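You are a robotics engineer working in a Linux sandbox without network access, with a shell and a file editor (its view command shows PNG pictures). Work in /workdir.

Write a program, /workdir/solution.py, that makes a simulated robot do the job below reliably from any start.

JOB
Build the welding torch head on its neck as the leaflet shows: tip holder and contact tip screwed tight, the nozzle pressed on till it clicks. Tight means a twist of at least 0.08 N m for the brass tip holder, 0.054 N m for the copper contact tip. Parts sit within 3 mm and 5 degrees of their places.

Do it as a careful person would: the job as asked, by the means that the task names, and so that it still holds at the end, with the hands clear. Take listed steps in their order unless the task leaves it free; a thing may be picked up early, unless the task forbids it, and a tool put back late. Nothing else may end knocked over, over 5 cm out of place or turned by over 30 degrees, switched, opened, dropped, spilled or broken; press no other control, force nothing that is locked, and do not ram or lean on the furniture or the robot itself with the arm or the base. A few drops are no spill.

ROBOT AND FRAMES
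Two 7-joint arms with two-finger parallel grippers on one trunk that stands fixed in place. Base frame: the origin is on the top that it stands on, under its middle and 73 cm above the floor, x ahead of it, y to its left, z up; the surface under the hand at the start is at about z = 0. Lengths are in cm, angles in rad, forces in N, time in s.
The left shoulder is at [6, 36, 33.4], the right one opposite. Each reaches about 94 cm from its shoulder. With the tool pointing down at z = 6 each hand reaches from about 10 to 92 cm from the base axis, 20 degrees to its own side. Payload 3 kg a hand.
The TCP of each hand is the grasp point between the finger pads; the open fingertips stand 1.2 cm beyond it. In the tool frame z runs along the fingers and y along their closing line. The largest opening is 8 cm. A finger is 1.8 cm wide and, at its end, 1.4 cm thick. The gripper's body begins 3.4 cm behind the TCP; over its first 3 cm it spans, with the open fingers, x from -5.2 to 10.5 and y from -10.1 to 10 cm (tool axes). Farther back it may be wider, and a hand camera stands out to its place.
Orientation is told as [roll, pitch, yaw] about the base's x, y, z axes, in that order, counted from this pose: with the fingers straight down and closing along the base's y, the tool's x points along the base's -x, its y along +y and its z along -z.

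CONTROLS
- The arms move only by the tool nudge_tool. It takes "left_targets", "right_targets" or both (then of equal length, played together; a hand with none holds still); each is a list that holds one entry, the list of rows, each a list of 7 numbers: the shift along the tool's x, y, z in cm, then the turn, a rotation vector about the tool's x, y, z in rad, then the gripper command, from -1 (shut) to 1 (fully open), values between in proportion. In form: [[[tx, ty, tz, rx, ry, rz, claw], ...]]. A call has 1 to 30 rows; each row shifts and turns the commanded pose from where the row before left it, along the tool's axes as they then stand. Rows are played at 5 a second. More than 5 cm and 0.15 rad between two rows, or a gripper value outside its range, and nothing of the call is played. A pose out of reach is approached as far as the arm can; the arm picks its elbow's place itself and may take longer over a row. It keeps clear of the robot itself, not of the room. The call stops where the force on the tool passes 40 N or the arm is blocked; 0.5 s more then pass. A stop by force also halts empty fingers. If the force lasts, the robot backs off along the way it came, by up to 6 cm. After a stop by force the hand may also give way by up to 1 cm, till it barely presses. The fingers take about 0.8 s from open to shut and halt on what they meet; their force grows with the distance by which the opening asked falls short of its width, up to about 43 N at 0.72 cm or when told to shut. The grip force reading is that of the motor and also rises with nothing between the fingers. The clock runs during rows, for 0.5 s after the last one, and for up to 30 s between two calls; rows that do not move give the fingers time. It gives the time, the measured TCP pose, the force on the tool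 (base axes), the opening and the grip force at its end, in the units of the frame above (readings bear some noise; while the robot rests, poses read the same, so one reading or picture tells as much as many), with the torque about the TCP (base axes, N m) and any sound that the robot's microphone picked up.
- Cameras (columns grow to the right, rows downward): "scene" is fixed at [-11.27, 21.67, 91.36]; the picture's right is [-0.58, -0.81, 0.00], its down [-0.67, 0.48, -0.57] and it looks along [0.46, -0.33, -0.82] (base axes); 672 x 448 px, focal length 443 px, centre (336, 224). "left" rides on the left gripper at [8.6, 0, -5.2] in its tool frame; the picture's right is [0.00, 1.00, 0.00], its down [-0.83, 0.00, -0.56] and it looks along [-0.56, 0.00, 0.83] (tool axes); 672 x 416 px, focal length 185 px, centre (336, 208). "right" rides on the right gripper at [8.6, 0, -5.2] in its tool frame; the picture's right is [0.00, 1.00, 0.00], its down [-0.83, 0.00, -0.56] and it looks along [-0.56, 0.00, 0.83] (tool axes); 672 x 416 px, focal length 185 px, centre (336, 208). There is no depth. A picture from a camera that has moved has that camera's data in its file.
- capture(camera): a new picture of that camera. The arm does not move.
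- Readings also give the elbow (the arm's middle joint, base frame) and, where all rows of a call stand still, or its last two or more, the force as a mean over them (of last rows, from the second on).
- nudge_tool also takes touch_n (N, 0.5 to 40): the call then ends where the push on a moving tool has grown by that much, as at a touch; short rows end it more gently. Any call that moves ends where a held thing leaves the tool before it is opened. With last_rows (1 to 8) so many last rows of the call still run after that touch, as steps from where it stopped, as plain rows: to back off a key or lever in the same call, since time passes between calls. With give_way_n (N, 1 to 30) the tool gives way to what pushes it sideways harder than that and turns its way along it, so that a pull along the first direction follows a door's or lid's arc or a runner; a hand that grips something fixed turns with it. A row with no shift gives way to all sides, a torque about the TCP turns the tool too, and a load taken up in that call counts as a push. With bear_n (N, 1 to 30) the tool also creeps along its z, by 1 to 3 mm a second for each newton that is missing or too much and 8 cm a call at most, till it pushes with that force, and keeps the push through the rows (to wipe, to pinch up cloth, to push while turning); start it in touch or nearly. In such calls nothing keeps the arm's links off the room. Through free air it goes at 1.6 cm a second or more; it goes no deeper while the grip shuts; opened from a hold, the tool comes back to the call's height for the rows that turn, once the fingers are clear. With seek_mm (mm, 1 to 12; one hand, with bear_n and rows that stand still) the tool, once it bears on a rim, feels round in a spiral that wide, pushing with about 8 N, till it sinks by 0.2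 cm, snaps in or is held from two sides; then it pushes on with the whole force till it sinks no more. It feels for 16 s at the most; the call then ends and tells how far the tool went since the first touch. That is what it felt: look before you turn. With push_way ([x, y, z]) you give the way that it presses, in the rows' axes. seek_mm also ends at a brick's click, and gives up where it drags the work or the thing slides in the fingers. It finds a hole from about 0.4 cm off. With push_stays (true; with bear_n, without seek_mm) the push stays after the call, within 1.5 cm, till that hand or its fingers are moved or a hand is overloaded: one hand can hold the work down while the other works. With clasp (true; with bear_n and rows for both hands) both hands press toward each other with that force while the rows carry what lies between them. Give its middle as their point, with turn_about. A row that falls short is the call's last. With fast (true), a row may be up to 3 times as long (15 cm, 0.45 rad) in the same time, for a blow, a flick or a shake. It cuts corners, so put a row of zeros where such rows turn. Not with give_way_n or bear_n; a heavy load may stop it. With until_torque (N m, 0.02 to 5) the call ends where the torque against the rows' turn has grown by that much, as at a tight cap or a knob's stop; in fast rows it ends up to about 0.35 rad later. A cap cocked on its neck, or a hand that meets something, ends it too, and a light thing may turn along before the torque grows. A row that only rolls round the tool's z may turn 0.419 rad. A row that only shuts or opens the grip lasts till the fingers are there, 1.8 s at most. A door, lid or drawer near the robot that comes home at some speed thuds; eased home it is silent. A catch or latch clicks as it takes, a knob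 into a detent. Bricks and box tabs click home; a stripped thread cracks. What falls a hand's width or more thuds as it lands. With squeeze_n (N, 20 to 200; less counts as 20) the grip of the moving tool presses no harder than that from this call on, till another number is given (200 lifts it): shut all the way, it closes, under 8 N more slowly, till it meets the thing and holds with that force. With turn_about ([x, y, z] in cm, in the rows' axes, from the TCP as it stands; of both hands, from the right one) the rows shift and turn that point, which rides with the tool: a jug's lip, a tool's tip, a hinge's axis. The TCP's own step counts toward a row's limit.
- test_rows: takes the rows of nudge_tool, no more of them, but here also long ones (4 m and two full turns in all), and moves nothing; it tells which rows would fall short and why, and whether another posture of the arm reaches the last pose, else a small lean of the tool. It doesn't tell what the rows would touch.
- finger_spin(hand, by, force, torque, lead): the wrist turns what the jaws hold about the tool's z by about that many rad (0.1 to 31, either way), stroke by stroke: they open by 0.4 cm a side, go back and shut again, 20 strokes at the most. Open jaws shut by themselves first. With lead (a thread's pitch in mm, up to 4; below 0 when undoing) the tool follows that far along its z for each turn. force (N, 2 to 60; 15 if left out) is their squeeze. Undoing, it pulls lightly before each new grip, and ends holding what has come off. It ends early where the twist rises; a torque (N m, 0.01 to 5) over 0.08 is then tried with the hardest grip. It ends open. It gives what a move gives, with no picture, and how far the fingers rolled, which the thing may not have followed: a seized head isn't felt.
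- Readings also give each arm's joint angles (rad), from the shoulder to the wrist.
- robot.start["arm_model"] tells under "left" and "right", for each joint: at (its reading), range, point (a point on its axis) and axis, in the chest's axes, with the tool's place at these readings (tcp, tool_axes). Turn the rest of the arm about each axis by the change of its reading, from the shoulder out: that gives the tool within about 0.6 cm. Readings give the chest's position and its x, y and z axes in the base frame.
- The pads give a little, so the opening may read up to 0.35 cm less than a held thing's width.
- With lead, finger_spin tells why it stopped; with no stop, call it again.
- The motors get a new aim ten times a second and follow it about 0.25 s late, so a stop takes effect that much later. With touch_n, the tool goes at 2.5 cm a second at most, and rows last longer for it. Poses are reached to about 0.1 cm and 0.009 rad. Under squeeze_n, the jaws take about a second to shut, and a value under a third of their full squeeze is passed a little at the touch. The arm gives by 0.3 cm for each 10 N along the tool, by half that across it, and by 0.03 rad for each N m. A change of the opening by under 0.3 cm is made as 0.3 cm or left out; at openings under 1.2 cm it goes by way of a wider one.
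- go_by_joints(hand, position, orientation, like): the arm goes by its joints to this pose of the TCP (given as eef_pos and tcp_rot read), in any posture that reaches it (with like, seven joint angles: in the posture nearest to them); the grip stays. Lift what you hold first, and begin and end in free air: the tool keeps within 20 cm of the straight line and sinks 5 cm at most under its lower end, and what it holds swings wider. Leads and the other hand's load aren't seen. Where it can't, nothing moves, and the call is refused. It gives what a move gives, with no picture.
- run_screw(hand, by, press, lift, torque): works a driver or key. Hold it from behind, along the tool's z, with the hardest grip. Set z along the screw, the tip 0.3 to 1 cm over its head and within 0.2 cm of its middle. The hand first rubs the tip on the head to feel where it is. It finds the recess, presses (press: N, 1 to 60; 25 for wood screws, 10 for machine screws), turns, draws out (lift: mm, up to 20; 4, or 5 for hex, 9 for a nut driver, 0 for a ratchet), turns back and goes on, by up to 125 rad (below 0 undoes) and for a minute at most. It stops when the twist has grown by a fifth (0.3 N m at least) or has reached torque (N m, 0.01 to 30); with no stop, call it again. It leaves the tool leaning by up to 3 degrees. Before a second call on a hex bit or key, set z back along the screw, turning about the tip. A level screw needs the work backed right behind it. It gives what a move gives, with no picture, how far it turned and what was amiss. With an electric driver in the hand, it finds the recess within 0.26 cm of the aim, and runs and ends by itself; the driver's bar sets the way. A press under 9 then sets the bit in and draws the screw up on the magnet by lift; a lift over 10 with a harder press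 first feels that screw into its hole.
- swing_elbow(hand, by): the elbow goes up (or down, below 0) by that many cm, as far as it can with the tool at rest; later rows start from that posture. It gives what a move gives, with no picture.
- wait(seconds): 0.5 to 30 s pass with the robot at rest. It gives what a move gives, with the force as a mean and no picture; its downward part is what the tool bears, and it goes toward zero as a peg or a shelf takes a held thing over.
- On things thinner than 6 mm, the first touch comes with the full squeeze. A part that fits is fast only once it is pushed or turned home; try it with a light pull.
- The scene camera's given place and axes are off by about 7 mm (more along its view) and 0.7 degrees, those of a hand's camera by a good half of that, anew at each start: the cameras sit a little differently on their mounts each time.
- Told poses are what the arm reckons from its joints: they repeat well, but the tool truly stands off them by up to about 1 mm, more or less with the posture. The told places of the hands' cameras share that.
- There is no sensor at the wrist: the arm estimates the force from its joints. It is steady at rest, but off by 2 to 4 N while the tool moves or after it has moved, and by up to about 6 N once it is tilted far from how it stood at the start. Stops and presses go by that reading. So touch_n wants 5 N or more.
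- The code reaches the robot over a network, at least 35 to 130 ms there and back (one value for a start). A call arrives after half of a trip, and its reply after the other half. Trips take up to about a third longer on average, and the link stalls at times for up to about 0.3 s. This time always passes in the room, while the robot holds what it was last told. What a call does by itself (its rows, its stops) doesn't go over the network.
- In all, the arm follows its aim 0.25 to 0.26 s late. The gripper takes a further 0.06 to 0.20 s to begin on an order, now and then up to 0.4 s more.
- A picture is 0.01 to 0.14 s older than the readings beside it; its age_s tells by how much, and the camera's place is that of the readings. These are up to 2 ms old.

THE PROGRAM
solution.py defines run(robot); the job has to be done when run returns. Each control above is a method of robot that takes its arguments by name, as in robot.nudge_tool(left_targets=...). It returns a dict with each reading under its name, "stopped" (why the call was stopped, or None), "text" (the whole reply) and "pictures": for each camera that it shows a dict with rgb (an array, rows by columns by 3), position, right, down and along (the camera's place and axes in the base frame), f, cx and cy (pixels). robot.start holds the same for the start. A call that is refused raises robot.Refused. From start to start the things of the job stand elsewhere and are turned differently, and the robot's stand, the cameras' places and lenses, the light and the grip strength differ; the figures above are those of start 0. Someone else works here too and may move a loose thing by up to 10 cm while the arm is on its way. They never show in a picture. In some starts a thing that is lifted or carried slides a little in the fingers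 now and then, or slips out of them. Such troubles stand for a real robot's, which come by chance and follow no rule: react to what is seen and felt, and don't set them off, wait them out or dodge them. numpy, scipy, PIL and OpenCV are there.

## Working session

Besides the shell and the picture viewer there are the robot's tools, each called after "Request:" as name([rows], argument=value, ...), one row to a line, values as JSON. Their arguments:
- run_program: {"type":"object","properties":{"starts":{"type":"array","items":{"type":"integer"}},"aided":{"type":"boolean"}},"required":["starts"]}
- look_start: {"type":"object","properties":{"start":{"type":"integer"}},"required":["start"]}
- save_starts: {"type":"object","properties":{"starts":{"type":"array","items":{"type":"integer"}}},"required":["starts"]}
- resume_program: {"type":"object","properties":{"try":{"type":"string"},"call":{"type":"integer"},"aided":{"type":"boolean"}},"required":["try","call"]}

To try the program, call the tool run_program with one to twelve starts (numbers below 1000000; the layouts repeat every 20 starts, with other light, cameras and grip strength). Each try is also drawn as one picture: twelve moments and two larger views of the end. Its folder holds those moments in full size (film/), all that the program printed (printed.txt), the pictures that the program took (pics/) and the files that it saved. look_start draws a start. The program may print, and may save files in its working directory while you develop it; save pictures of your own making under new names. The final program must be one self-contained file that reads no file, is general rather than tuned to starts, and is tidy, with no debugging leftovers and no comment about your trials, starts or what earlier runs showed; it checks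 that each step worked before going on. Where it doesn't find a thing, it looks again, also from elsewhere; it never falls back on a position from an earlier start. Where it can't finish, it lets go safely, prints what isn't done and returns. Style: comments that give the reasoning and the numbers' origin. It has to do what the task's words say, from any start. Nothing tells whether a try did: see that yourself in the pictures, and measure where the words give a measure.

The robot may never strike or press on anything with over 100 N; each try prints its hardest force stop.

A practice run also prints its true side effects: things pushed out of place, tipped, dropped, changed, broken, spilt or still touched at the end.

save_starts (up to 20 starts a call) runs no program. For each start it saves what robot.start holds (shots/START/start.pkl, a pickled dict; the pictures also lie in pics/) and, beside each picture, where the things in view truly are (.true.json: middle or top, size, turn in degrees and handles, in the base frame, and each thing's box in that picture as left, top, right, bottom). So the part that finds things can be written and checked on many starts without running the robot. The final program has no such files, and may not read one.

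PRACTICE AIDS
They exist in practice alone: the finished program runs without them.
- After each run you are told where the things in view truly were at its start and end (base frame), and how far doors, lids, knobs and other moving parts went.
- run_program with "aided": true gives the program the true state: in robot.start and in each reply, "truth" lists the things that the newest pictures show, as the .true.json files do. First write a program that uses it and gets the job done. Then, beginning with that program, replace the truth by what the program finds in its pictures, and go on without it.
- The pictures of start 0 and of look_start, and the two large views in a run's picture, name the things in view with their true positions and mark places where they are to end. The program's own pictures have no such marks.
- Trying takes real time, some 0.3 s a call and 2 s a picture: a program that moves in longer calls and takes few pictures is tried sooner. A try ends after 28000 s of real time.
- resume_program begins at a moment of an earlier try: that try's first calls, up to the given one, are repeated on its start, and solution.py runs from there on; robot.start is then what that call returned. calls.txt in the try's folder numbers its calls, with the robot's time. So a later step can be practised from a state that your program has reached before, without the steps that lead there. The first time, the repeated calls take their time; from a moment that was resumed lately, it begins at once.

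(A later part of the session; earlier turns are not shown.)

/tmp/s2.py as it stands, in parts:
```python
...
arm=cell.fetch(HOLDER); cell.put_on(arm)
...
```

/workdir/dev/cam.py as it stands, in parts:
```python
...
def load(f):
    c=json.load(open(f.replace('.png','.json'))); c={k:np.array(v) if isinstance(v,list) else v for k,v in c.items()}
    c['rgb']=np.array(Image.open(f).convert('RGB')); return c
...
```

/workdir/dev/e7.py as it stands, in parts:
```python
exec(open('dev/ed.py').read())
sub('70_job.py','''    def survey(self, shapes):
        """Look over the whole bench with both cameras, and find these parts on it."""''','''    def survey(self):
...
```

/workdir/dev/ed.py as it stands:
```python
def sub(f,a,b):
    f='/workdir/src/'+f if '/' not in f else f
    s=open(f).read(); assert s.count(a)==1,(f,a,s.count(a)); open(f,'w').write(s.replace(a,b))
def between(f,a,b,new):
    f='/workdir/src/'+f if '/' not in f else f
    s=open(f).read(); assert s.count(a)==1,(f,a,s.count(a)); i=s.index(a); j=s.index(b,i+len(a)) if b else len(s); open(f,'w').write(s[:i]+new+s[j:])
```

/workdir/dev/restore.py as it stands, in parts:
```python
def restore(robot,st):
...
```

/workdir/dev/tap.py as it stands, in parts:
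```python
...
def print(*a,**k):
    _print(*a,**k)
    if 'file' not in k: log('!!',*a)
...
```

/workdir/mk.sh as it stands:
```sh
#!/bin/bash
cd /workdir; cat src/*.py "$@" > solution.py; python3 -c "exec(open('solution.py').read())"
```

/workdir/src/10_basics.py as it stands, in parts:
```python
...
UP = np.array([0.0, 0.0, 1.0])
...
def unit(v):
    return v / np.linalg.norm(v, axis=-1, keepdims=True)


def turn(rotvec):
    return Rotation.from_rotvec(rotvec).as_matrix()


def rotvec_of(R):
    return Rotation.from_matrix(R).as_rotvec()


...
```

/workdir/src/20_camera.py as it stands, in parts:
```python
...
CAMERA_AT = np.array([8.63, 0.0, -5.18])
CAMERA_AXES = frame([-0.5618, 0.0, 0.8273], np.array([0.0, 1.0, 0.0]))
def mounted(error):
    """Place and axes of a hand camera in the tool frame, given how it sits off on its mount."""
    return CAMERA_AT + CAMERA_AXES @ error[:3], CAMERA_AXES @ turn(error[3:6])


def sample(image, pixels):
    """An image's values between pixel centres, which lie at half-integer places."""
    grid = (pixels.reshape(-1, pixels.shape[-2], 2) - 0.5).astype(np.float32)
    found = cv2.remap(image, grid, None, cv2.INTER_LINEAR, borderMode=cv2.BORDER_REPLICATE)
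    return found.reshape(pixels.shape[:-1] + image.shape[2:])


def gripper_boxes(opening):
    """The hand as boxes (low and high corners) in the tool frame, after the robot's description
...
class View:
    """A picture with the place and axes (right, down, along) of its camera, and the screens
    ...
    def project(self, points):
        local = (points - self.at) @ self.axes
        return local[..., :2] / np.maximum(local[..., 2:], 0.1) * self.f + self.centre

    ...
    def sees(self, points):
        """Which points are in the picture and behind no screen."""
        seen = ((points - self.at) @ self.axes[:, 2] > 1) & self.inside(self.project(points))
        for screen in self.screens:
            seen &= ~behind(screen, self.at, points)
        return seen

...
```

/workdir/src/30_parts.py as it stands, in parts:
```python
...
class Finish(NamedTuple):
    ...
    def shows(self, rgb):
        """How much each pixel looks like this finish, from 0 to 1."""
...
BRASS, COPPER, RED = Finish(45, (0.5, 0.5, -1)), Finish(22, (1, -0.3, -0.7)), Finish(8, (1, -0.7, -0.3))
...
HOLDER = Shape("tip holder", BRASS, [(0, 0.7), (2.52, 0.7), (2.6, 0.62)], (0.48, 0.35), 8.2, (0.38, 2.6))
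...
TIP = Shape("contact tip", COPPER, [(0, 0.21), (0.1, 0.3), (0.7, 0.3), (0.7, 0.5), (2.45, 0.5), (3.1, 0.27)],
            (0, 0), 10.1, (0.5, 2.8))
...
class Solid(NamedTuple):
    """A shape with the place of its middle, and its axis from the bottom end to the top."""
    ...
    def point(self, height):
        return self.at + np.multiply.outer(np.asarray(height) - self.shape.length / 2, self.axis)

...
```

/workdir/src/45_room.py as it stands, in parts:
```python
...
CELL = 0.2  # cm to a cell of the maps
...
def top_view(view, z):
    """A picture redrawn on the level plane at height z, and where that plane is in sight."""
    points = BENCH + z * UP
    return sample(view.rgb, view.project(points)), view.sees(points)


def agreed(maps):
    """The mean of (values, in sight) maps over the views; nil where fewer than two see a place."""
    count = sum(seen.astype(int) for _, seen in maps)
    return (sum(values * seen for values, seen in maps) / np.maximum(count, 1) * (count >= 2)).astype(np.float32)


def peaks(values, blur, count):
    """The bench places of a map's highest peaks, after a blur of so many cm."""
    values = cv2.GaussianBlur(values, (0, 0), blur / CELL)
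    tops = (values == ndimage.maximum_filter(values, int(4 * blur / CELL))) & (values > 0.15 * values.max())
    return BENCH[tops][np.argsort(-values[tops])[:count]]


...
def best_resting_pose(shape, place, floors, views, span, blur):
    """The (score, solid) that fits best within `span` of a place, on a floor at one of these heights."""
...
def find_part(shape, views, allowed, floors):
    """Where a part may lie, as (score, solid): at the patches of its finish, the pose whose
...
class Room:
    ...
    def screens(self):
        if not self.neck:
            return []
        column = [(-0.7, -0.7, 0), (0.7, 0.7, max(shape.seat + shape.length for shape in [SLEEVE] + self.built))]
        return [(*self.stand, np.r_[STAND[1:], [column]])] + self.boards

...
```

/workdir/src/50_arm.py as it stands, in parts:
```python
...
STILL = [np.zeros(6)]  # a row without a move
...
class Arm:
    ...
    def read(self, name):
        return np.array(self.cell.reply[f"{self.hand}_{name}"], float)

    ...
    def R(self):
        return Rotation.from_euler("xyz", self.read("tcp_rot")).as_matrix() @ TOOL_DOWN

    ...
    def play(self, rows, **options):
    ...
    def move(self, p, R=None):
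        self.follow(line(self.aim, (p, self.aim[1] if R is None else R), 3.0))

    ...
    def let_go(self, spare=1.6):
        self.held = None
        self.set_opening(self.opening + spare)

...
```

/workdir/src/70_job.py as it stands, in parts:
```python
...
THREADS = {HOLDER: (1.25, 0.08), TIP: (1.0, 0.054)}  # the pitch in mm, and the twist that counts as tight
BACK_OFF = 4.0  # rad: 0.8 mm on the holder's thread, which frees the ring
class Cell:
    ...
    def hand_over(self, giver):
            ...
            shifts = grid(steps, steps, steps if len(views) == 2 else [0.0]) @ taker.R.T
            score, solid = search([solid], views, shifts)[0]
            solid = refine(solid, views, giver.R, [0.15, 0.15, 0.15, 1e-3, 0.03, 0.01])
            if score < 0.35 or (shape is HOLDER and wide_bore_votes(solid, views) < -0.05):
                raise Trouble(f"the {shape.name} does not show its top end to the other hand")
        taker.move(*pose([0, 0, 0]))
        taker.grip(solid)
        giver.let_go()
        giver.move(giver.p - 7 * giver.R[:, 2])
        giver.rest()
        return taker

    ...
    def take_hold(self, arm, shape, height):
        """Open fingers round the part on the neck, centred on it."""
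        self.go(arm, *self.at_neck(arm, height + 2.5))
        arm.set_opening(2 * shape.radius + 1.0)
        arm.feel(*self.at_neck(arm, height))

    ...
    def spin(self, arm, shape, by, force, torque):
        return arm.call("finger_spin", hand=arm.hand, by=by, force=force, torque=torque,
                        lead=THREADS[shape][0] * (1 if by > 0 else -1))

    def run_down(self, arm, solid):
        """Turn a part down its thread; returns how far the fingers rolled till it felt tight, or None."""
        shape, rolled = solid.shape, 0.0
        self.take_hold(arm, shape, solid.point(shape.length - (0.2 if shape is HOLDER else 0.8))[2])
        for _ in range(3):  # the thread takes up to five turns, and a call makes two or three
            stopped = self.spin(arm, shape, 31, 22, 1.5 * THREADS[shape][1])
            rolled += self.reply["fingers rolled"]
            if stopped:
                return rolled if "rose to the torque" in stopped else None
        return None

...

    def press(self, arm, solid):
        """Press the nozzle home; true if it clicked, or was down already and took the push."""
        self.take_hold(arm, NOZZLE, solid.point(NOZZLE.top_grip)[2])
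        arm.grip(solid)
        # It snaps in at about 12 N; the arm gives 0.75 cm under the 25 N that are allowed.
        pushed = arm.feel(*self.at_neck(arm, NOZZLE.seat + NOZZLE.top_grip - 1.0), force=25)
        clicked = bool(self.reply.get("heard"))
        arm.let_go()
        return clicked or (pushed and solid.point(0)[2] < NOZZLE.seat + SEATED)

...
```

```bash
cd /workdir; cat dev/brk.py; cat dev/tap.py; cat dev/chk2.py; cat dev/yaws.py; cat dev/mkres.py; cat dev/replay.py; cat dev/restore.py; cat dev/ed.py
```

```text
import numpy as np
def tools(robot):
    hand=min(('left','right'),key=lambda h:robot.start[h+'_eef_pos'][2])
    S={'r':robot.start}
    def yaw():
        r=robot.capture(camera=hand)
        return ' '.join('%s%d'%(t['name'].split()[-1][0],t['yaw']) for t in r['truth'] if t['name'] in('brass tip holder','insulator ring','copper contact tip') and t['centre'][2]>5)
    def rows(rs,claw,**k):
        S['r']=robot.nudge_tool(**{hand+'_targets':[[list(map(float,r))+[claw] for r in rs]]},**k); return S['r']
    cl=robot.start[hand+'_opening']/4-1
    def q(): return S['r'][hand+'_joint angles'][6]
    def probe(sign,Ts,n=15):
        for T in Ts:
            if abs(q())>1.5:
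                d=q(); m=int(abs(d)/0.3)+1; rows([[0,0,0,0,0,d/m]]*m+[[0]*6]*2,cl)
            rows([[0]*6]*3,-1.0,squeeze_n=200); a=q()
            r=rows([[0,0,0.0003*sign,0,0,0.02*sign]]*n,-1.0,until_torque=T); b=q()
            rows([[0]*6],cl)
            print('  %+.3f rolled %.2f %s %s %s'%(sign*T,a-b,'STOP' if r['stopped'] else 'free',yaw(),r.get('heard') or ''),flush=True)
            if not r['stopped']: return False
        return True
    def spin(by,force,torque,lead):
        r=S['r']=robot.finger_spin(hand=hand,by=by,force=force,torque=torque,lead=lead*np.sign(by))
        print('  spin',by,force,torque,'->',r['fingers rolled'],r['strokes'],(r['stopped'] or '')[:40],yaw(),r[hand+'_eef_pos'][2],r[hand+'_wrist_force'],r.get('heard') or '',flush=True); return r
    return hand,S,yaw,rows,probe,spin


# ---- development only: records every call
import pickle as _pk, time as _tm, traceback as _tb
np.set_printoptions(precision=2, suppress=True, linewidth=200)
def log(*a):
    with open('log.txt','a') as f: print(*a,file=f)
_NOTES=[]; _T=[None]
def _f(x):
    if isinstance(x,Solid): return '%s@%s/%s'%(x.shape.name.split()[-1],x.at.round(2),x.axis.round(3))
    if isinstance(x,Grasp): return '%s p%s rpy%s op%.1f c%.2f'%(x.purpose,x.p.round(2),np.degrees(Rotation.from_matrix(x.R@TOOL_DOWN).as_euler('xyz')).round(),x.opening,x.cost)
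    if isinstance(x,Arm): return x.hand
    if isinstance(x,Shape): return x.name
    if isinstance(x,View): return 'v%d'%x.n
    if isinstance(x,(tuple,list)): return '('+', '.join(_f(y) for y in x)+')'
    if isinstance(x,(float,np.floating)): return '%.3f'%x
    if isinstance(x,Cell): return ''
    return str(x).replace('\n','')[:60]
def _plain(x):
    if isinstance(x,Solid): return ('solid',x.shape.name,x.at,x.axis)
    if isinstance(x,View): return ('view',x.n)
    if isinstance(x,(Arm,Cell,Shape,Grasp)): return _f(x)
    if isinstance(x,(tuple,list)): return [_plain(y) for y in x]
    return x
def _wrap(owner,name,args=True,enter=False):
    g=owner if isinstance(owner,dict) else None
    fn=g[name] if g is not None else getattr(owner,name)
    def w(*a,**k):
        if enter: log('>>',name,_f(a) if args else '')
        A=_plain(a); t=_tm.process_time(); r=fn(*a,**k)
        if not enter: log('  =',name,_f(a) if args else '','->',_f(r),'%.1fs'%(_tm.process_time()-t)); _NOTES.append((name,A,_plain(r)))
        return r
    if g is not None: g[name]=w
    else: setattr(owner,name,w)
for _n in _WRAP_FUNCS if '_WRAP_FUNCS' in globals() else ('settle','shows','refit_held','find_on_neck','wide_bore_votes'):
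    if _n in globals(): _wrap(globals(),_n)
for _n in ('choose_grasp',): _wrap(Cell,_n)
for _n in ('survey','measure_neck','inspect','straddle','set_down','hand_over','put_on','screw','press','fit','recover','take_off','park'):
    if hasattr(Cell,_n): _wrap(Cell,_n,enter=True)
_cal=calibrate
def calibrate(p):
    r=_cal(p); log('  = calibrate',r[0].round(3).tolist(),'%.2f'%r[1]); return r
_look=Arm.look; _VIEWS={}
def _lk(s):
    v=_look(s); v.n=len(_T[0].rec); _VIEWS[v.n]=(v.at,v.axes,v.screens,s.gain); return v
Arm.look=_lk
_loc=Room.locate
def _lc(s,*a):
    t=_tm.process_time(); _loc(s,*a); log('  = locate',*['%s%s'%(x.name.split()[-1],s.loose[x].at.round(1) if x in s.loose else None) for x in PARTS if x not in s.built],'%.0fs'%(_tm.process_time()-t))
Room.locate=_lc
_mn=Cell.measure_neck
def _m(s,a): _mn(s,a); log('  = neck',a.hand,a.neck.at.round(3).tolist())
Cell.measure_neck=_m
class _Tap:
    def __init__(s,r): s._r=r; s.start=r.start; s.Refused=r.Refused; s.rec=[]
    def __getattr__(s,n):
        def f(**k):
            short={a:(b if 'targets' not in a else len(b[0])) for a,b in k.items() if a not in('like','orientation','position','hand','camera','push_way')}
            try: r=getattr(s._r,n)(**k)
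            except s.Refused as e:
                s.rec.append((n,k,('refused',str(e)))); log('#%d'%len(s.rec),n,'REFUSED',np.round(k.get('position',0),1),e); raise
            c=dict(r); c['pictures']={a:dict(b,rgb=cv2.imencode('.png',b['rgb'])[1]) for a,b in r.get('pictures',{}).items()}
            s.rec.append((n,k,c))
            h=k.get('hand') or k.get('camera') or ('left' if 'left_targets' in k else 'right')
            if n=='test_rows': log('#%d'%len(s.rec),'test',h[0],r['text'][:3],r['text'].split('(row')[-1][:150].replace('\n',' '))
            elif n=='capture': log('#%d'%len(s.rec),'capture',h,' '.join('%s %s/%s'%(t['name'].split()[-1],t['centre'],t.get('tilt')) for t in r.get('truth',[]) if t['name'].split()[-1] in('ring','holder','diffuser','tip','nozzle')))
            else: log('#%d'%len(s.rec),n[:5],h[0],'t',r['t'],r[h+'_eef_pos'],r[h+'_tcp_rot'],'op',r[h+'_opening'],'F',r[h+'_wrist_force'],*['%s=%s'%(a.replace('left_','').replace('right_','')[:7],b) for a,b in short.items()],(r['stopped'] or '')[:70],*['%s: %s'%(a,b) for a,b in r.items() if not a.startswith(('left','right','chest','text','truth','pict','stop')) and a!='t'])
            return r
        return f
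_run=run
def run(robot):
    t=_T[0]=_Tap(robot)
    try: _run(t)
    finally: _pk.dump((robot.start,t.rec),open('rec.pkl','wb')); _pk.dump((_NOTES,_VIEWS),open('notes.pkl','wb'))
_print=print
def print(*a,**k):
    _print(*a,**k)
    if 'file' not in k: log('!!',*a)
_search=search
def search(g,v,*a,**k):
    r=_search(g,v,*a,**k)
    if len(g)==2 and g[0].shape in (TIP,NOZZLE): log('  = ways',[v_.n for v_ in v],_f(r))
    return r
_grip=Arm.grip
def _g(s,solid): _grip(s,solid); log('  = grip',_f(solid),'held',_f(s.held))
Arm.grip=_g
import pickle,glob,sys
for g in sorted(glob.glob('/workdir/runs/%s*/rec.pkl'%sys.argv[1])):
    start,rec=pickle.load(open(g,'rb'))
    seq=[];sp=0;sps=[]
    for i,(n,k,r) in enumerate(rec):
        if isinstance(r,tuple): continue
        if n=='finger_spin':
            sp=1 if abs(k['lead'])==1.25 else 2; sps.append('%.2f%s'%(r['fingers rolled'],'T' if 'rose to the torque' in (r['stopped'] or '') else '!' if r['stopped'] else ''))
        if n=='capture':
            seq.append((sp,{t['name'].split()[-1]:t for t in r.get('truth',[]) if t['name'] in('brass tip holder','insulator ring','copper contact tip')}))
    def at(s,w,last):
        x=[d[w]['yaw'] for p,d in seq if p==s and w in d]
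        return (x[-1] if last else x[0]) if x else float('nan')
    h0,h1,h2=at(0,'holder',1),at(1,'holder',0),at(2,'holder',0)
    w=lambda a:(a+20)%360-20
    print(g.split('/')[-2],'holder %4.0f %4.0f ring %4.0f tip %3.0f |'%(w(h0-h1),w(h0-h2),w(at(0,'ring',1)-at(1,'ring',0)),w(at(1,'tip',1)-at(2,'tip',0)-h1+h2)),*sps)
import pickle,sys
for run in sys.argv[1:]:
    start,rec=pickle.load(open(f'/workdir/runs/{run}/rec.pkl','rb')); print(run); last=None; on=False
    for i,(n,k,r) in enumerate(rec):
        if isinstance(r,tuple): continue
        if n=='finger_spin': print('  #%d spin by %s F%s T%.3f ->'%(i+1,k['by'],k['force'],k['torque']),r['fingers rolled'],r['strokes'],(r['stopped'] or '')[:50],r[k['hand']+'_eef_pos'][2],r[k['hand']+'_ft_torque'])
        if n=='capture':
            d={t['name'].split()[-1]:(t['yaw'],t['centre'][2]) for t in r.get('truth',[]) if t['name'] in('brass tip holder','insulator ring','copper contact tip','gas diffuser') and t['centre'][2]>7 and t['centre'][2]<12.5 and t.get('tilt',0)<5}
            if d!=last and 'holder' in d: print('  #%d'%(i+1),d); last=d
"""mkres.py RUN CALL SCRIPT: solution.py = src + tap + the state after that call + SCRIPT (uses cell, left, right, robot)"""
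import sys,glob,base64,zlib,textwrap,os,subprocess
run,call,script=sys.argv[1:4]
f=f'/workdir/runs/{run}/state{call}.pkl'
if not os.path.exists(f): subprocess.run(['python3','/workdir/dev/replay.py',run,call])
s=''.join(open(x).read() for x in sorted(glob.glob('/workdir/src/*.py'))+['/workdir/dev/tap.py','/workdir/dev/restore.py'])
s+='import base64,zlib\n_ST=%r\n'%base64.b64encode(zlib.compress(open(f,'rb').read()))
s+='def _run(robot):\n    cell=restore(robot,_pk.loads(zlib.decompress(base64.b64decode(_ST)))); left,right=cell.arms\n'+textwrap.indent(open(script).read(),'    ')
compile(s,'x','exec'); open('/workdir/solution.py','w').write(s)
"""replay.py RUN CALL [CALL..]: replays a tapped run offline and saves the cell's state after these calls (tap numbering)"""
import pickle,sys,os,cv2,numpy as np,copy
run=sys.argv[1]; stops=sorted(map(int,sys.argv[2:]))
start,rec=pickle.load(open(f'/workdir/runs/{run}/rec.pkl','rb'))
os.makedirs('/tmp/rp',exist_ok=True); os.chdir('/tmp/rp')
src=open(f'/workdir/runs/{run}/solution.py').read().split('# ---- development only')[0]
ns={'__name__':'sol','print':lambda *a,**k:None}; exec(src,ns)
cells=[]; init=ns['Cell'].__init__
def _i(s,r): init(s,r); cells.append(s)
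ns['Cell'].__init__=_i
def plain(x):
    if isinstance(x,ns['Solid']): return ('solid',x.shape.name,x.at,x.axis)
    if isinstance(x,ns['Shape']): return ('shape',x.name)
    if isinstance(x,ns['Arm']): return ('arm',x.hand)
    if isinstance(x,dict): return ('dict',[(plain(k),plain(v)) for k,v in x.items()])
    if isinstance(x,list): return [plain(y) for y in x]
    return x
class Refused(Exception): pass
class Fake:
    def __init__(s): s.start=start; s.Refused=Refused; s.i=0
    def __getattr__(s,n):
        def f(**k):
            if s.i in stops:
                c=cells[0]
                st=dict(model={a:b for a,b in start.items() if a not in('pictures','truth')},reply={a:b for a,b in c.reply.items() if a not in('pictures','truth')},
                        cell={a:plain(b) for a,b in vars(c).items() if a not in('robot','reply','room','arms')},
                        room={a:plain(b) for a,b in vars(c.room).items()},arms=[{a:plain(b) for a,b in vars(m).items() if a not in('cell','joints')} for m in c.arms])
                pickle.dump(st,open(f'/workdir/runs/{run}/state{s.i}.pkl','wb')); print('saved',s.i,'call no.',s.i-sum(isinstance(r[2],tuple) for r in rec[:s.i]))
                if s.i==stops[-1]: os._exit(0)
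            name,kk,r=rec[s.i]; s.i+=1; assert name==n,(s.i,name,n)
            if isinstance(r,tuple): raise Refused(r[1])
            r=dict(r); r['pictures']={a:dict(b,rgb=cv2.imdecode(b['rgb'],1)) for a,b in r.get('pictures',{}).items()}
            return r
        return f
ns['run'](Fake())
def restore(robot,st):
    SH={s.name:s for s in PARTS+(NECK,)}
    first=robot.start; robot.start=st['model']; c=Cell(robot); c.reply=dict(st['reply'])
    def un(x):
        if isinstance(x,tuple) and x and isinstance(x[0],str):
            if x[0]=='solid': return Solid(SH[x[1]],x[2],x[3])
            if x[0]=='shape': return SH[x[1]]
            if x[0]=='arm': return c.arms[x[1]=='right']
            if x[0]=='dict': return {un(k):un(v) for k,v in x[1]}
        if isinstance(x,list): return [un(y) for y in x]
        return x
    for a,b in st['cell'].items(): setattr(c,a,un(b))
    for a,b in st['room'].items(): setattr(c.room,a,un(b))
    for m,d in zip(c.arms,st['arms']):
        for a,b in d.items(): setattr(m,a,un(b))
        m.unreached=[]
    return c
def sub(f,a,b):
    f='/workdir/src/'+f if '/' not in f else f
    s=open(f).read(); assert s.count(a)==1,(f,a,s.count(a)); open(f,'w').write(s.replace(a,b))
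def between(f,a,b,new):
    f='/workdir/src/'+f if '/' not in f else f
    s=open(f).read(); assert s.count(a)==1,(f,a,s.count(a)); i=s.index(a); j=s.index(b,i+len(a)) if b else len(s); open(f,'w').write(s[:i]+new+s[j:])
```

```bash
cd /workdir; ./mk.sh; ls -d runs/069* runs/07*; for d in runs/069* runs/07*; do echo $d; head -c 2500 $d/printed.txt | cut -c1-150; done; tail -5 runs/071*/calls.txt | cut -c1-300
```

```text
runs/069_start314
runs/070_start314
runs/071_start314
runs/069_start314
[{'name': 'brass tip holder', 'centre': [37.0, 2.0, 9.5], 'size': [1.4, 1.4, 2.6], 'yaw': -54.0, 'tilt': 0, 'foot_top_z': [8.2, 10.8]}]
undo r-26 h-54
  -0.020 rolled -0.01 STOP r-26 h-53 
  -0.040 rolled -0.27 free r-26 h-36 
again
  spin -2.0 40 0.3 -> -2.007 2  r-26 h78 10.4 [-0.9, 2.3, 1.0] 
  spin 31 22 0.12 -> 1.92 3 the twist at the wrist rose to the torqu r-26 h-32 10.37 [-0.1, 2.2, 0.9] 
forward
  +0.040 rolled 0.10 STOP r-26 h-38 
  +0.060 rolled 0.28 free r-26 h-55 
undo
  -0.020 rolled -0.28 free r-26 h-38 
again
  spin -2.0 40 0.3 -> -2.007 2  r-26 h77 10.39 [-1.0, 2.7, 1.2] 
  spin 31 22 0.12 -> 1.99 3 the twist at the wrist rose to the torqu r-26 h-32 10.34 [-0.3, 0.1, -0.1] 
forward
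  +0.040 rolled 0.05 STOP r-26 h-35 
  +0.060 rolled 0.07 STOP r-26 h-39 
  +0.080 rolled 0.28 free r-26 h-56 
undo
  -0.020 rolled -0.02 STOP r-26 h-54 
  -0.040 rolled -0.04 STOP r-26 h-52 
  -0.060 rolled -0.22 STOP r-26 h-39 
  -0.080 rolled -0.17 STOP r-26 h-29 
  -0.100 rolled -0.28 free r-26 h-12 
again
  spin -2.0 40 0.3 -> -2.007 2  r-26 h103 10.36 [-0.8, 1.7, 0.8] 
  spin 31 22 0.12 -> 2.409 4 the twist at the wrist rose to the torqu r-26 h-28 10.29 [-0.9, 2.1, -0.1] 
forward
  +0.040 rolled 0.01 STOP r-26 h-29 
  +0.060 rolled 0.00 STOP r-26 h-29 
  +0.080 rolled 0.01 STOP r-26 h-29 
  +0.100 rolled 0.02 STOP r-26 h-30 
  +0.120 rolled 0.02 STOP r-26 h-31 
  +0.150 rolled 0.01 STOP r-26 h-32 
undo
  -0.020 rolled -0.01 STOP r-26 h-31 
  -0.040 rolled -0.00 STOP r-26 h-31 
  -0.060 rolled -0.03 STOP r-26 h-29 
  -0.080 rolled -0.01 STOP r-26 h-28 
  -0.100 rolled -0.01 STOP r-26 h-27 
  -0.120 rolled -0.05 STOP r-26 h-24 
  -0.150 rolled -0.28 free r-26 h-7 
runs/070_start314
left [37.    2.02 10.36]
  spin -1.5 50 0.3 -> -1.501 2  r-26 h32 10.39 [-0.3, 1.5, -0.3] 
 [0. 0. 0.] [0.6 0.9 0.1] [0.6 0.8 0.1] 0.57 0.66* 0.88* 0.89* 0.89* 0.91* 0.92* 0.93* 0.94* 0.95* 0.96* 0.97* 0.98* 0.99* r-26 h-28
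  -0.040 rolled -0.01 STOP r-26 h-28 
  -0.080 rolled -0.01 STOP r-26 h-27 
  -0.120 rolled -0.03 STOP r-26 h-25 
  -0.160 rolled -0.28 free r-26 h-8 
  spin -1.5 50 0.3 -> -1.501 2  r-26 h79 10.35 [-1.4, 0.8, 0.2] 
 [0. 0. 0.] [-0.4  1.5  0.6] [-0.3  1.5  0.6] 0.58 0.69* 1.02* 1.58 1.61* 1.68* 1.69* 1.70* 1.71* 1.72* 1.73* 1.73* 1.74* 1.75* r-26 h-28
  -0.040 rolled -0.01 STOP r-26 h-27 
  -0.080 rolled -0.01 STOP r-26 h-26 
  -0.120 rolled -0.02 STOP r-26 h-25 
  -0.160 rolled -0.28 free r-26 h-8 
  spin -1.5 50 0.3 -> -1.501 2  r-26 h77 10.3 [-0.7, 2.4, -0.6] 
 [ 0.   0.  -0.3] [1.  0.4 0. ] [0.3 4.3 7.8] 0.03* 0.06* 0.62 0.70* 0.74* 0.86* 0.94* 0.97* 1.54 1.57* 1.64* 1.65* 1.66* 1.67* r-26 h-24
  -0.040 rolled -0.01 STOP r-26 h-24 
  -0.080 rolled -0.01 STOP r-26 h-23 
  -0.120 rolled -0.28 free r-26 h-6 
  spin -1.5 50 0.3 -> -1.501 2  r-26 h79 10.31 [-0.7, 2.6, 0.8] 
 [0.  0.  0.3] [1.7 2.3 0.2] [ 3.   0.6 -7.4] 0.04* 0.12* 0.19* 0.41* 0.98 1.27* 1.37* 1.94 2.02* 2.22* 2.30* 2.31* 2.32* 2.34* r-26 h-57
  -0.040 rolled -0.27 STOP r-26 h-41 
  -0.080 rolled -0.19 STOP r-26 h-30 
  -0.120 rolled -0.29 free r-26 h-12 
  spin -1.5 50 0.3 -> -1.501 2  r-26 h74 10.32 [-1.0, 1.4, -0.3] 
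 [0.12 0.   0.  ] [0.6 0.8 0.3] [-2.3 -0.1  0.8] 0.17* 0.41* 0.54* 0.57* 1.14 1.22* 1.36* 1.41* 1.68* 1.69* 1.70* 1.71* 1.71* 1.72* r-26 h-30
  -0.040 rolled -0.01 STOP r-26 h-30 
  -0.080 rolled -0.01 STOP r-26 h-29 
  -0.120 rolled -0.02 STOP r-26 h-28 
  -0.160 rolled -0.28 free r-26 h-12 
  spin -1.5 50 0.3 -> -1.501 2  r-26 h75 10.41 [0.2, 2.3, 0.0] 
 [-0.12  0.    0.  ] [1.7 1.1 0.2] [ 4.6 -0.3  0.1] 0.06* 0.10* 0.21* 0.78 1.15* 1.21* 1.33* 1.60* 1.63* 1.64* 1.66* 1.66* 1.67* 1.68* r-26 h-27
  -0.040 rolled -0.00 STOP r-26 h-27 
  -0.080 rolled -0.02 STOP r-26 h-26 
  -0.120 rolled -0.02 STOP r-26 h-25 
  -0.160 rolled -0.28 free r-26 h-8 
  spin -1.5 50 0.3 -> -1.501 2  r-26 h79 10.35 [0.0, 1.7, 0.3] 
 [0.   0.12 0.  ] [ 0.9  1.5 -0.7] [ 1.8 -1.1 -0.8] 0.03* 0.52* 0.56* 0.57* 1.14 1.38* 1.57* 1.65* 1.67* 1.68* 1.69* 1.70* 1.71* 1.71* r-26 h-25
  -0.040 rolled -0.01 STOP r-26 h-25 
  -0.080 rolled -0.02 STOP r-26 h-23 
  -0.120 rolled -0.28 free r-26 h-6 
  spin -1.5 50 0.3 -> -1.501 2  r-26 h79 10.38 [-0.9, 2.2, 0.8] 
 [ 0.   -0.12  0.  ] [ 1.4 -0.2
runs/071_start314
set on h-37
  spin 31 22 0.12 -> 20.071 7  h-105 10.4 [0.5, 1.2, 0.7] 
  spin 31 22 0.12 -> 4.974 5 the twist at the wrist rose to the torqu h-32 10.3 [-0.9, 1.9, 0.3] 
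  -0.050 rolled -0.00 STOP h-31 
  -0.100 rolled -0.03 STOP h-29 
  spin -2.5 50 0.3 -> -2.496 3  h114 10.34 [-0.7, 2.0, 0.8] 
  spin 31 22 0.12 -> 5.271 9 the arm has no room for the strokes h-33 10.38 [-0.9, 1.8, 0.5] 
  -0.050 rolled -0.01 STOP h-30 
  -0.100 rolled -0.01 STOP h-29 
  spin -2.5 50 0.3 -> -2.496 3  h114 10.44 [0.1, 2.3, 0.3] 
  spin 31 22 0.12 -> 2.426 4 the twist at the wrist rose to the torqu h-34 10.37 [-1.2, 2.5, 1.4] 
  -0.050 rolled -0.01 STOP h-34 
  -0.100 rolled -0.01 STOP h-33 
  spin -2.5 50 0.3 -> -2.496 2  h110 10.41 [-1.4, 1.3, 0.2] 
  spin 31 22 0.12 -> 2.618 3 the twist at the wrist rose to the torqu h-31 10.34 [-0.4, 2.0, -0.1] 
  -0.050 rolled -0.01 STOP h-31 
  -0.100 rolled -0.00 STOP h-30 
  spin -2.5 50 0.3 -> -2.496 2  h113 10.39 [-0.5, 1.6, 1.1] 
  spin 31 22 0.12 -> 2.705 3 the twist at the wrist rose to the torqu h-32 10.33 [0.6, 1.1, 0.5] 
  -0.050 rolled -0.01 STOP h-32 
  -0.100 rolled -0.01 STOP h-31 
  spin -2.5 50 0.3 -> -2.496 2  h112 10.38 [-0.2, 1.4, 0.6] 
  spin 31 22 0.12 -> 2.653 3 the twist at the wrist rose to the torqu h-34 10.35 [-0.5, 1.4, 0.9] 
  -0.050 rolled -0.01 STOP h-34 
  -0.100 rolled -0.01 STOP h-33 
  spin -2.5 50 0.3 -> -2.496 3  h110 10.39 [-0.5, 2.0, 0.1] 
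  spin 31 22 0.12 -> 2.374 4 the twist at the wrist rose to the torqu h-28 10.34 [-0.3, 1.9, 0.3] 
  -0.050 rolled -0.01 STOP h-28 
  -0.100 rolled -0.26 free h-11 
292 746.6 s capture
293 748.0 s nudge_tool
294 752.0 s nudge_tool
295 753.0 s nudge_tool
296 753.0 s capture
```

```bash
cd /workdir; cp -r src src_bak071; python3 - <<'E'
exec(open('/workdir/dev/ed.py').read())
between('70_job.py','    def run_down(self, arm, solid):','    def press(self, arm, solid):','''    def twist(self, arm, torque):
        """Whether the part between the fingers stands this twist (below nil: to undo it). A seated
        thread does within 0.07 rad. The rows are slow, so that the stop comes in time."""
        arm.claw = -1.0
        arm.play(2 * STILL, squeeze_n=200)
        stopped = arm.play(12 * [np.r_[0, 0, 0, 0, 0, 0.01 * np.sign(torque)]], until_torque=abs(torque))
        arm.let_go(1.0)
        return "torque" in (stopped or "")

    def screw(self, arm, solid):
        """Screw a part home; true if it is then so tight that the job's twist doesn't undo it.

        The holder may bind on a ring that lies off centre. That feels like its seat, but comes
        loose at a third of the twist. Backing off tends to centre the ring, so it is done once anyway."""
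        shape, tight = solid.shape, THREADS[solid.shape][1]
        grip = shape.length - (0.2 if shape is HOLDER else 0.8)
        self.take_hold(arm, shape, solid.point(grip)[2])
        for attempt in range(8):
            # The thread takes up to five turns, and a call makes two or three.
            if not any(self.spin(arm, shape, 31, 22, 1.5 * tight) for _ in range(3)):
                break
            self.take_hold(arm, shape, shape.seat + grip)  # the strokes leave the wrist anywhere
            if (attempt or shape is TIP) and all(self.twist(arm, share * tight) for share in (1.8, -1.2, 1.8)):
                return True
            self.spin(arm, shape, -BACK_OFF, 60, 0.3)
        arm.let_go()
        return False

''')
sub('70_job.py','''        giver.move(giver.p - 7 * giver.R[:, 2])
''','''        giver.move(giver.p + giver.R @ [2, 0, -7])  # back, and away from the taker
''')
E
./mk.sh dev/tap.py; grep -n "screw\|spin" runs/068_start314/log.txt | cut -c1-150 | head -20; grep -n "hand_over" -A45 runs/068_start318/log.txt | grep -n "40\|force" | head
```

```text
314:>> screw (, left, holder@[37.06  2.04  9.98]/[ 0.01 -0.01  1.  ])
554:>> screw (, right, tip@[37.05  2.04 12.02]/[-0.  0.  1.])
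27:289-#232 nudge l t 389.8 [36.05, 2.13, 16.56] [0.005, -0.803, -1.565] op 1.32 F [0.0, 2.5, 0.3] targets=1 squeeze=40 
30:292-#234 nudge r t 391.8 [35.98, -1.07, 16.59] [0.0, -0.786, 1.573] op 2.92 F [1.6, -2.0, 1.2] targets=6 stopped in row 3 (left hand): the force on the tool passed its limit a
37:299-#238 go_by r t 401.7 [41.33, -55.36, 41.9] [-0.003, -0.013, 0.004] op 2.92 F [0.7, -0.3, -1.3] 
38:300-#239 go_by r t 404.5 [54.92, -62.13, 37.77] [0.031, 0.054, 0.084] op 2.92 F [0.1, -0.2, -1.4] 
39:301-#240 test l lef  1: joint 5, 6 at its end (1 is at the shoulder); short by 4.8 cm and 0.611 rad; another posture of the arm reaches the last pose)
45:307-#246 nudge l t 416.5 [19.98, -14.04, 2.56] [-0.004, 0.0, 1.574] op 1.32 F [-0.5, 1.0, 0.9] targets=11 touch_n=7.0 stopped in row 11 (left hand): the force on the tool changed by as muc
49:511-#402 test r eve every row is in reach
50:512-#403 nudge r t 815.7 [36.04, 0.02, 17.33] [-0.003, -0.786, 1.575] op 0.84 F [0.7, -2.2, 0.8] targets=19 
51:513-#404 capture right ring [37.0, 2.0, 7.6]/0 diffuser [37.0, 2.0, 9.3]/0 holder [37.0, 2.0, 9.5]/0 tip [36.0, 1.4, 17.5]/45 nozzle [18.0, 7.7, 1.2]/90
52:514-  = refit_held (tip@[36.04  1.39 17.44]/[-0.    0.7   0.71], v404, [36.04  0.02 17.33], [[ 0.   -1.    0.  ] [-0.71 -0.    0.71] [-0.71 -0.   -0.71]) -> tip@[36.04  1.39 17.44]/[-0.    0.7   0.71] 0.1s
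```

```bash
cd /workdir; grep -n ">> \|= calib\|= locate\|= neck" runs/068_start304/log.txt | head -12 | cut -c1-170; grep -n "^#" runs/068_start304/log.txt | awk -F: '$1>60 && $1<100' | cut -c1-90 | sed -n '1,40p' | grep -n capture | tail -3; cat runs/067_start304/printed.txt | head -20; ls runs/067_start304/pics | sed -n '1,400p' | grep png | tr '\n' ' ' | tail -c 900; cat runs/067_start304/pics/732_right.json
```

```text
3:>> park ()
8:>> survey ()
21:  = calibrate [-0.13, -0.078, 0.228, 0.001, 0.004, -0.001] 0.99
45:  = calibrate [-0.419, -0.35, 1.131, 0.003, 0.003, 0.005] 0.97
55:  = locate ring[11.8 14.5  0.5] holder[ 20.3 -21.3   0.5] diffuser[23.8 23.1  1. ] tip[41.1  5.8  0.4] nozzle[34.8 15.1  1.2] 22s
56:>> measure_neck (, right)
67:  = neck right [31.979, -2.991, 7.926]
68:>> measure_neck (, left)
83:  = neck left [31.99, -2.984, 7.861]
84:>> fit (, insulator ring)
85:>> inspect (, insulator ring)
107:>> straddle (, insulator ring, (v85, v93))
18:80:#72 capture left ring [11.8, 14.5, 0.6]/0 diffuser [23.8, 23.0, 1.1]/0 holder [20.2, -2
20:82:#74 capture left ring [11.8, 14.5, 0.6]/0 diffuser [23.8, 23.0, 1.1]/0 holder [20.2, -2
31:96:#85 capture right ring [11.8, 14.5, 0.6]/0 diffuser [23.8, 23.0, 1.1]/0 holder [20.2, -
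Attempt 1: the tip holder is not where it was seen.
Attempt 2: the tip holder does not show.
Attempt 3: the tip holder does not show.
Attempt 4: the tip holder is not where it was seen.
Attempt 5: the tip holder is not where it was seen.
Attempt 6: the tip holder does not show.
Attempt 7: the tip holder is not where it was seen.
Attempt 8: the tip holder is not where it was seen.
Attempt 9: the fingers did not close on the tip holder.
Attempt 10: the tip holder is not where it was seen.
Attempt 11: the tip holder is not where it was seen.
Attempt 12: the tip holder is not where it was seen.
Attempt 13: the tip holder is not where it was seen.
Attempt 14: the tip holder is not where it was seen.
Attempt 15: the tip holder does not show.
Not fitted: tip holder, gas diffuser, contact tip, gas nozzle.
_left.png 447_left.png 450_left.png 452_left.png 460_right.png 462_right.png 464_right.png 472_right.png 480_right.png 488_right.png 495_right.png 501_right.png 504_right.png 514_right.png 516_right.png 518_right.png 526_left.png 528_left.png 531_left.png 538_left.png 546_left.png 554_left.png 563_left.png 566_left.png 571_left.png 574_left.png 579_left.png 584_left.png 591_left.png 593_left.png 596_left.png 604_right.png 606_right.png 608_right.png 619_left.png 634_left.png 641_left.png 643_left.png 645_left.png 653_right.png 655_right.png 657_right.png 668_left.png 675_left.png 677_left.png 679_left.png 687_right.png 689_right.png 691_right.png 699_right.png 707_right.png 715_right.png 722_right.png 725_right.png 732_right.png 734_right.png 736_right.png 745_left.png 747_left.png 749_left.png 756_left.png 763_left.png 765_left.png 767_left.png 776_right.png 778_right.png 780_right.png {"position": [15.76, 0.97, 39.12], "right": [-0.0033, 1.0, 0.0017], "down": [1.0, 0.0033, 0.0067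], "along": [0.0067, 0.0017, -1.0], "f": 185.2, "cx": 336.0, "cy": 208.0, "age_s": 0.095}
```

```bash
cd /workdir; time python3 dev/replay.py 068_start304 75; cat > dev/off.py <<'E'
"""offline helpers: load(src) ; views from a run's saved pictures"""
import glob,json,pickle,cv2,numpy as np
exec(''.join(open(x).read() for x in sorted(glob.glob('/workdir/src/*.py'))))
exec(open('/workdir/dev/restore.py').read())
np.set_printoptions(precision=2,suppress=True,linewidth=170)
class _R: 
    start=None
def cell_of(run,call): return restore(_R(),pickle.load(open(f'/workdir/runs/{run}/state{call}.pkl','rb')))
def view_of(cell,run,n,opening=8.0):
    f=glob.glob(f'/workdir/runs/{run}/pics/{n:03d}_*.png')[0]; j=json.load(open(f[:-3]+'json'))
    arm=cell.arms['right' in f.split('/')[-1]]
    A=np.array([j['right'],j['down'],j['along']]).T; R=turn(rotvec_of(A@CAMERA_AXES.T)); p=np.array(j['position'])-R@CAMERA_AT
    at,axes=mounted(arm.mount); pic=dict(j,rgb=cv2.imread(f)[...,::-1])
    v=View(pic,p+R@at,R@axes,[(p,R,gripper_boxes(opening)[:5])]+cell.room.screens(),arm.gain); v.p,v.R=p,R; return v
E
cat > /tmp/a.py <<'E'
exec(open('/workdir/dev/off.py').read())
c=cell_of('068_start304',75); room=c.room
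vs=[view_of(c,'067_start304',n) for n in (763,765,767,776,778,780)]
shape=HOLDER
values = agreed([(shape.finish.shows(rgb), seen) for rgb, seen in (top_view(view, shape.radius + 0.3) for view in vs)])
v2=ndimage.grey_closing(values, 5); blur=(shape.radius + shape.length / 2) / 3
m=(v2 - cv2.GaussianBlur(v2, (0, 0), 3 * blur / CELL))*room.open_bench
print(peaks(m,blur,30)[:,:2].round(1).tolist())
for s,so in find_part(shape,vs,room.open_bench,room.floors): print('%.2f'%s,so.at,so.axis)
tv=top_view(vs[3],1.0)[0]
img=np.vstack([np.clip(tv*1.0,0,255),np.dstack([values*255]*3),np.dstack([np.clip(m,0,1)*255,np.clip(m,0,1)*255,~room.open_bench*120])])
cv2.imwrite('/tmp/a.png',cv2.resize(np.uint8(img[...,::-1]),None,fx=1.3,fy=1.3))
E
python3 /tmp/a.py
```

```text
saved 75 call no. 75
[[30.0, -23.4], [45.4, -24.4], [41.4, -24.4], [17.2, -24.4], [35.8, -24.4], [22.4, -24.4]]
0.25 [ 29.91 -22.97   0.64] [-0.96  0.26 -0.01]
0.33 [ 45.33 -24.94   0.49] [ 1. -0. -0.]
0.22 [ 41.9  -24.93   0.52] [ 1.   -0.05 -0.05]
0.28 [ 16.86 -25.01   0.28] [-0.98  0.12  0.13]
0.21 [ 34.99 -24.92   0.52] [ 1.   -0.05 -0.06]
0.19 [ 22.62 -24.9    0.52] [1.   0.   0.01]
real	0m27.340s
user	0m32.492s
sys	0m3.261s
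```

View /tmp/a.png

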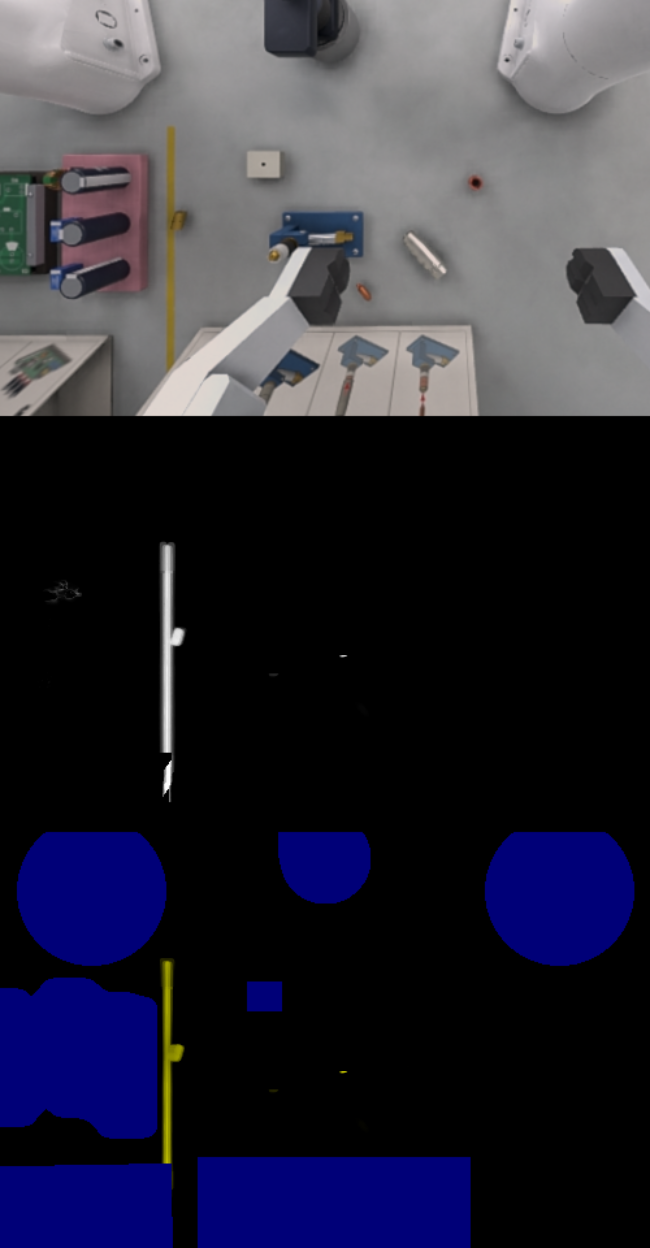

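```bash
cd /workdir; cat > /tmp/a.py <<'E'
exec(open('/workdir/dev/off.py').read())
c=cell_of('068_start304',75); room=c.room
import os
H=Solid(HOLDER,np.array([29.8,-23.0,0.7]),unit(np.array([-0.96,0.26,0])))
L=[]
for f in sorted(glob.glob('/workdir/runs/067_start304/pics/*_[lr]*.png')):
    n=int(os.path.basename(f)[:3])
    if n<250: continue
    v=view_of(c,'067_start304',n)
    if v.sees(H.at[None])[0]: L.append((np.linalg.norm(v.at-H.at),n,v))
L.sort(key=lambda x:x[0]); print([(round(d),n) for d,n,v in L[:14]])
T=[]
for d,n,v in L[:8]+L[-1:]+L[20:23]:
    u=v.project(H.at[None])[0]; s=185*3.5/d
    M=np.float32([[110/s,0,110-u[0]*110/s],[0,110/s,110-u[1]*110/s]]); T.append(cv2.warpAffine(v.rgb,M,(220,220),flags=cv2.INTER_CUBIC))
    sc,so=best_resting_pose(HOLDER,H.at*[1,1,0],[0.0],[v],0.9,2.5); print(n,round(d),'%.2f'%sc,so.at,so.axis,shows(v,H))
cv2.imwrite('/tmp/a.png',np.clip(np.vstack([np.hstack(T[i:i+4]) for i in (0,4,8)]),0,255).astype(np.uint8)[...,::-1])
v=L[0][2]
for name,pts in (('tape',np.array([[x,-25,0] for x in (26,27,33,34.)])),('brass',H.point([0.5,1,1.5,2])+0.7*UP),('brass',H.point([0.5,1,1.5,2])+[0,0.5,0.5]),('brass',H.point([0.5,1,1.5,2])+[0,-0.5,0.5])):
    rgb=sample(v.rgb,v.project(pts)[None]); print(name,rgb[0].mean(0),cv2.cvtColor(rgb,cv2.COLOR_RGB2HSV)[0].mean(0))
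E
python3 /tmp/a.py
```

```text
[(14, 668), (14, 425), (14, 756), (14, 336), (14, 619), (16, 390), (23, 546), (26, 707), (26, 263), (26, 554), (26, 480), (29, 488), (31, 272), (31, 715)]
668 14 0.75 [ 29.62 -23.14   0.5 ] [-0.96  0.28  0.03] True
425 14 0.71 [ 29.6  -23.15   0.52] [-0.96  0.27  0.  ] True
756 14 0.75 [ 29.59 -23.14   0.52] [-0.96  0.27  0.02] True
336 14 0.74 [ 29.6  -23.12   0.51] [-0.96  0.27  0.02] True
619 14 0.71 [ 29.6  -23.16   0.53] [-0.96  0.27  0.01] True
390 16 0.69 [ 29.68 -23.2    0.5 ] [-0.96  0.28  0.04] True
546 23 0.80 [ 29.57 -23.16   0.64] [ 0.97 -0.24  0.05] True
707 26 0.79 [ 29.45 -23.01   0.61] [ 0.96 -0.25  0.07] True
749 59 0.62 [ 29.83 -23.26   0.71] [-0.99  0.15  0.02] True
370 34 0.70 [ 29.96 -22.96   0.64] [-0.99  0.13 -0.04] True
412 39 0.67 [ 29.91 -22.85   0.67] [-1.    0.06  0.07] True
734 39 0.66 [ 29.89 -22.86   0.66] [-0.99  0.1   0.08] True
tape [106.48  93.83  46.79] [ 36.53   0.54 106.48]
brass [121.57  96.79  40.81] [ 41.59   0.66 121.57]
brass [81.26 64.73 28.18] [41.06  0.66 81.26]
brass [87.45 66.83 26.48] [39.73  0.7  87.45]
```

View /tmp/a.png

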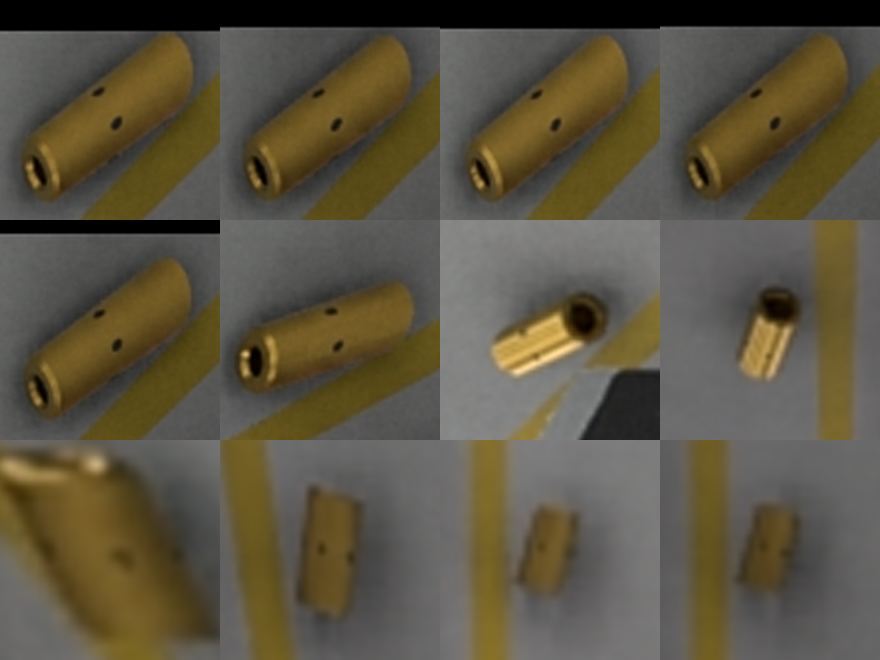

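```bash
cd /workdir; cat >> dev/off.py <<'E'
def tapped(run):
    start,rec=pickle.load(open(f'/workdir/runs/{run}/rec.pkl','rb')); notes,V=pickle.load(open(f'/workdir/runs/{run}/notes.pkl','rb'))
    def view(n):
        at,axes,screens,gain=V[n]; pic=list(rec[n-1][2]['pictures'].values())[0]
        v=View(dict(pic,rgb=cv2.imdecode(pic['rgb'],1)),at,axes,screens,gain); v.n=n; v.truth=rec[n-1][2].get('truth'); return v
    return view,sorted(V),rec,notes
E
cat > /tmp/a.py <<'E'
exec(open('/workdir/dev/off.py').read())
T=[];done=set()
for g in sorted(glob.glob('/workdir/runs/06[3-8]*/notes.pkl'))[::-1]:
    run=g.split('/')[-2]; lay=int(run.split('start')[1])%20
    if lay in done: continue
    view,ns,rec,notes=tapped(run)
    if len(ns)<20: continue
    done.add(lay)
    vs=[view(n) for n in ns[:6]]
    y=agreed([(BRASS.shows(rgb), seen) for rgb, seen in (top_view(v, 0.0) for v in vs)])
    m=ndimage.binary_dilation(ndimage.binary_opening(y>0.3,np.ones((40,1))),np.ones((25,3)))
    T.append(cv2.resize(np.dstack([m*160,y*255,y*255]).astype(np.uint8),(250,160),interpolation=cv2.INTER_AREA)); cv2.putText(T[-1],str(lay),(5,15),0,0.5,(255,255,255))
while len(T)%4: T.append(T[0]*0)
cv2.imwrite('/tmp/a.png',np.vstack([np.hstack(T[i:i+4]) for i in range(0,len(T),4)]))
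E
python3 /tmp/a.py
```

```text
(no output)
```

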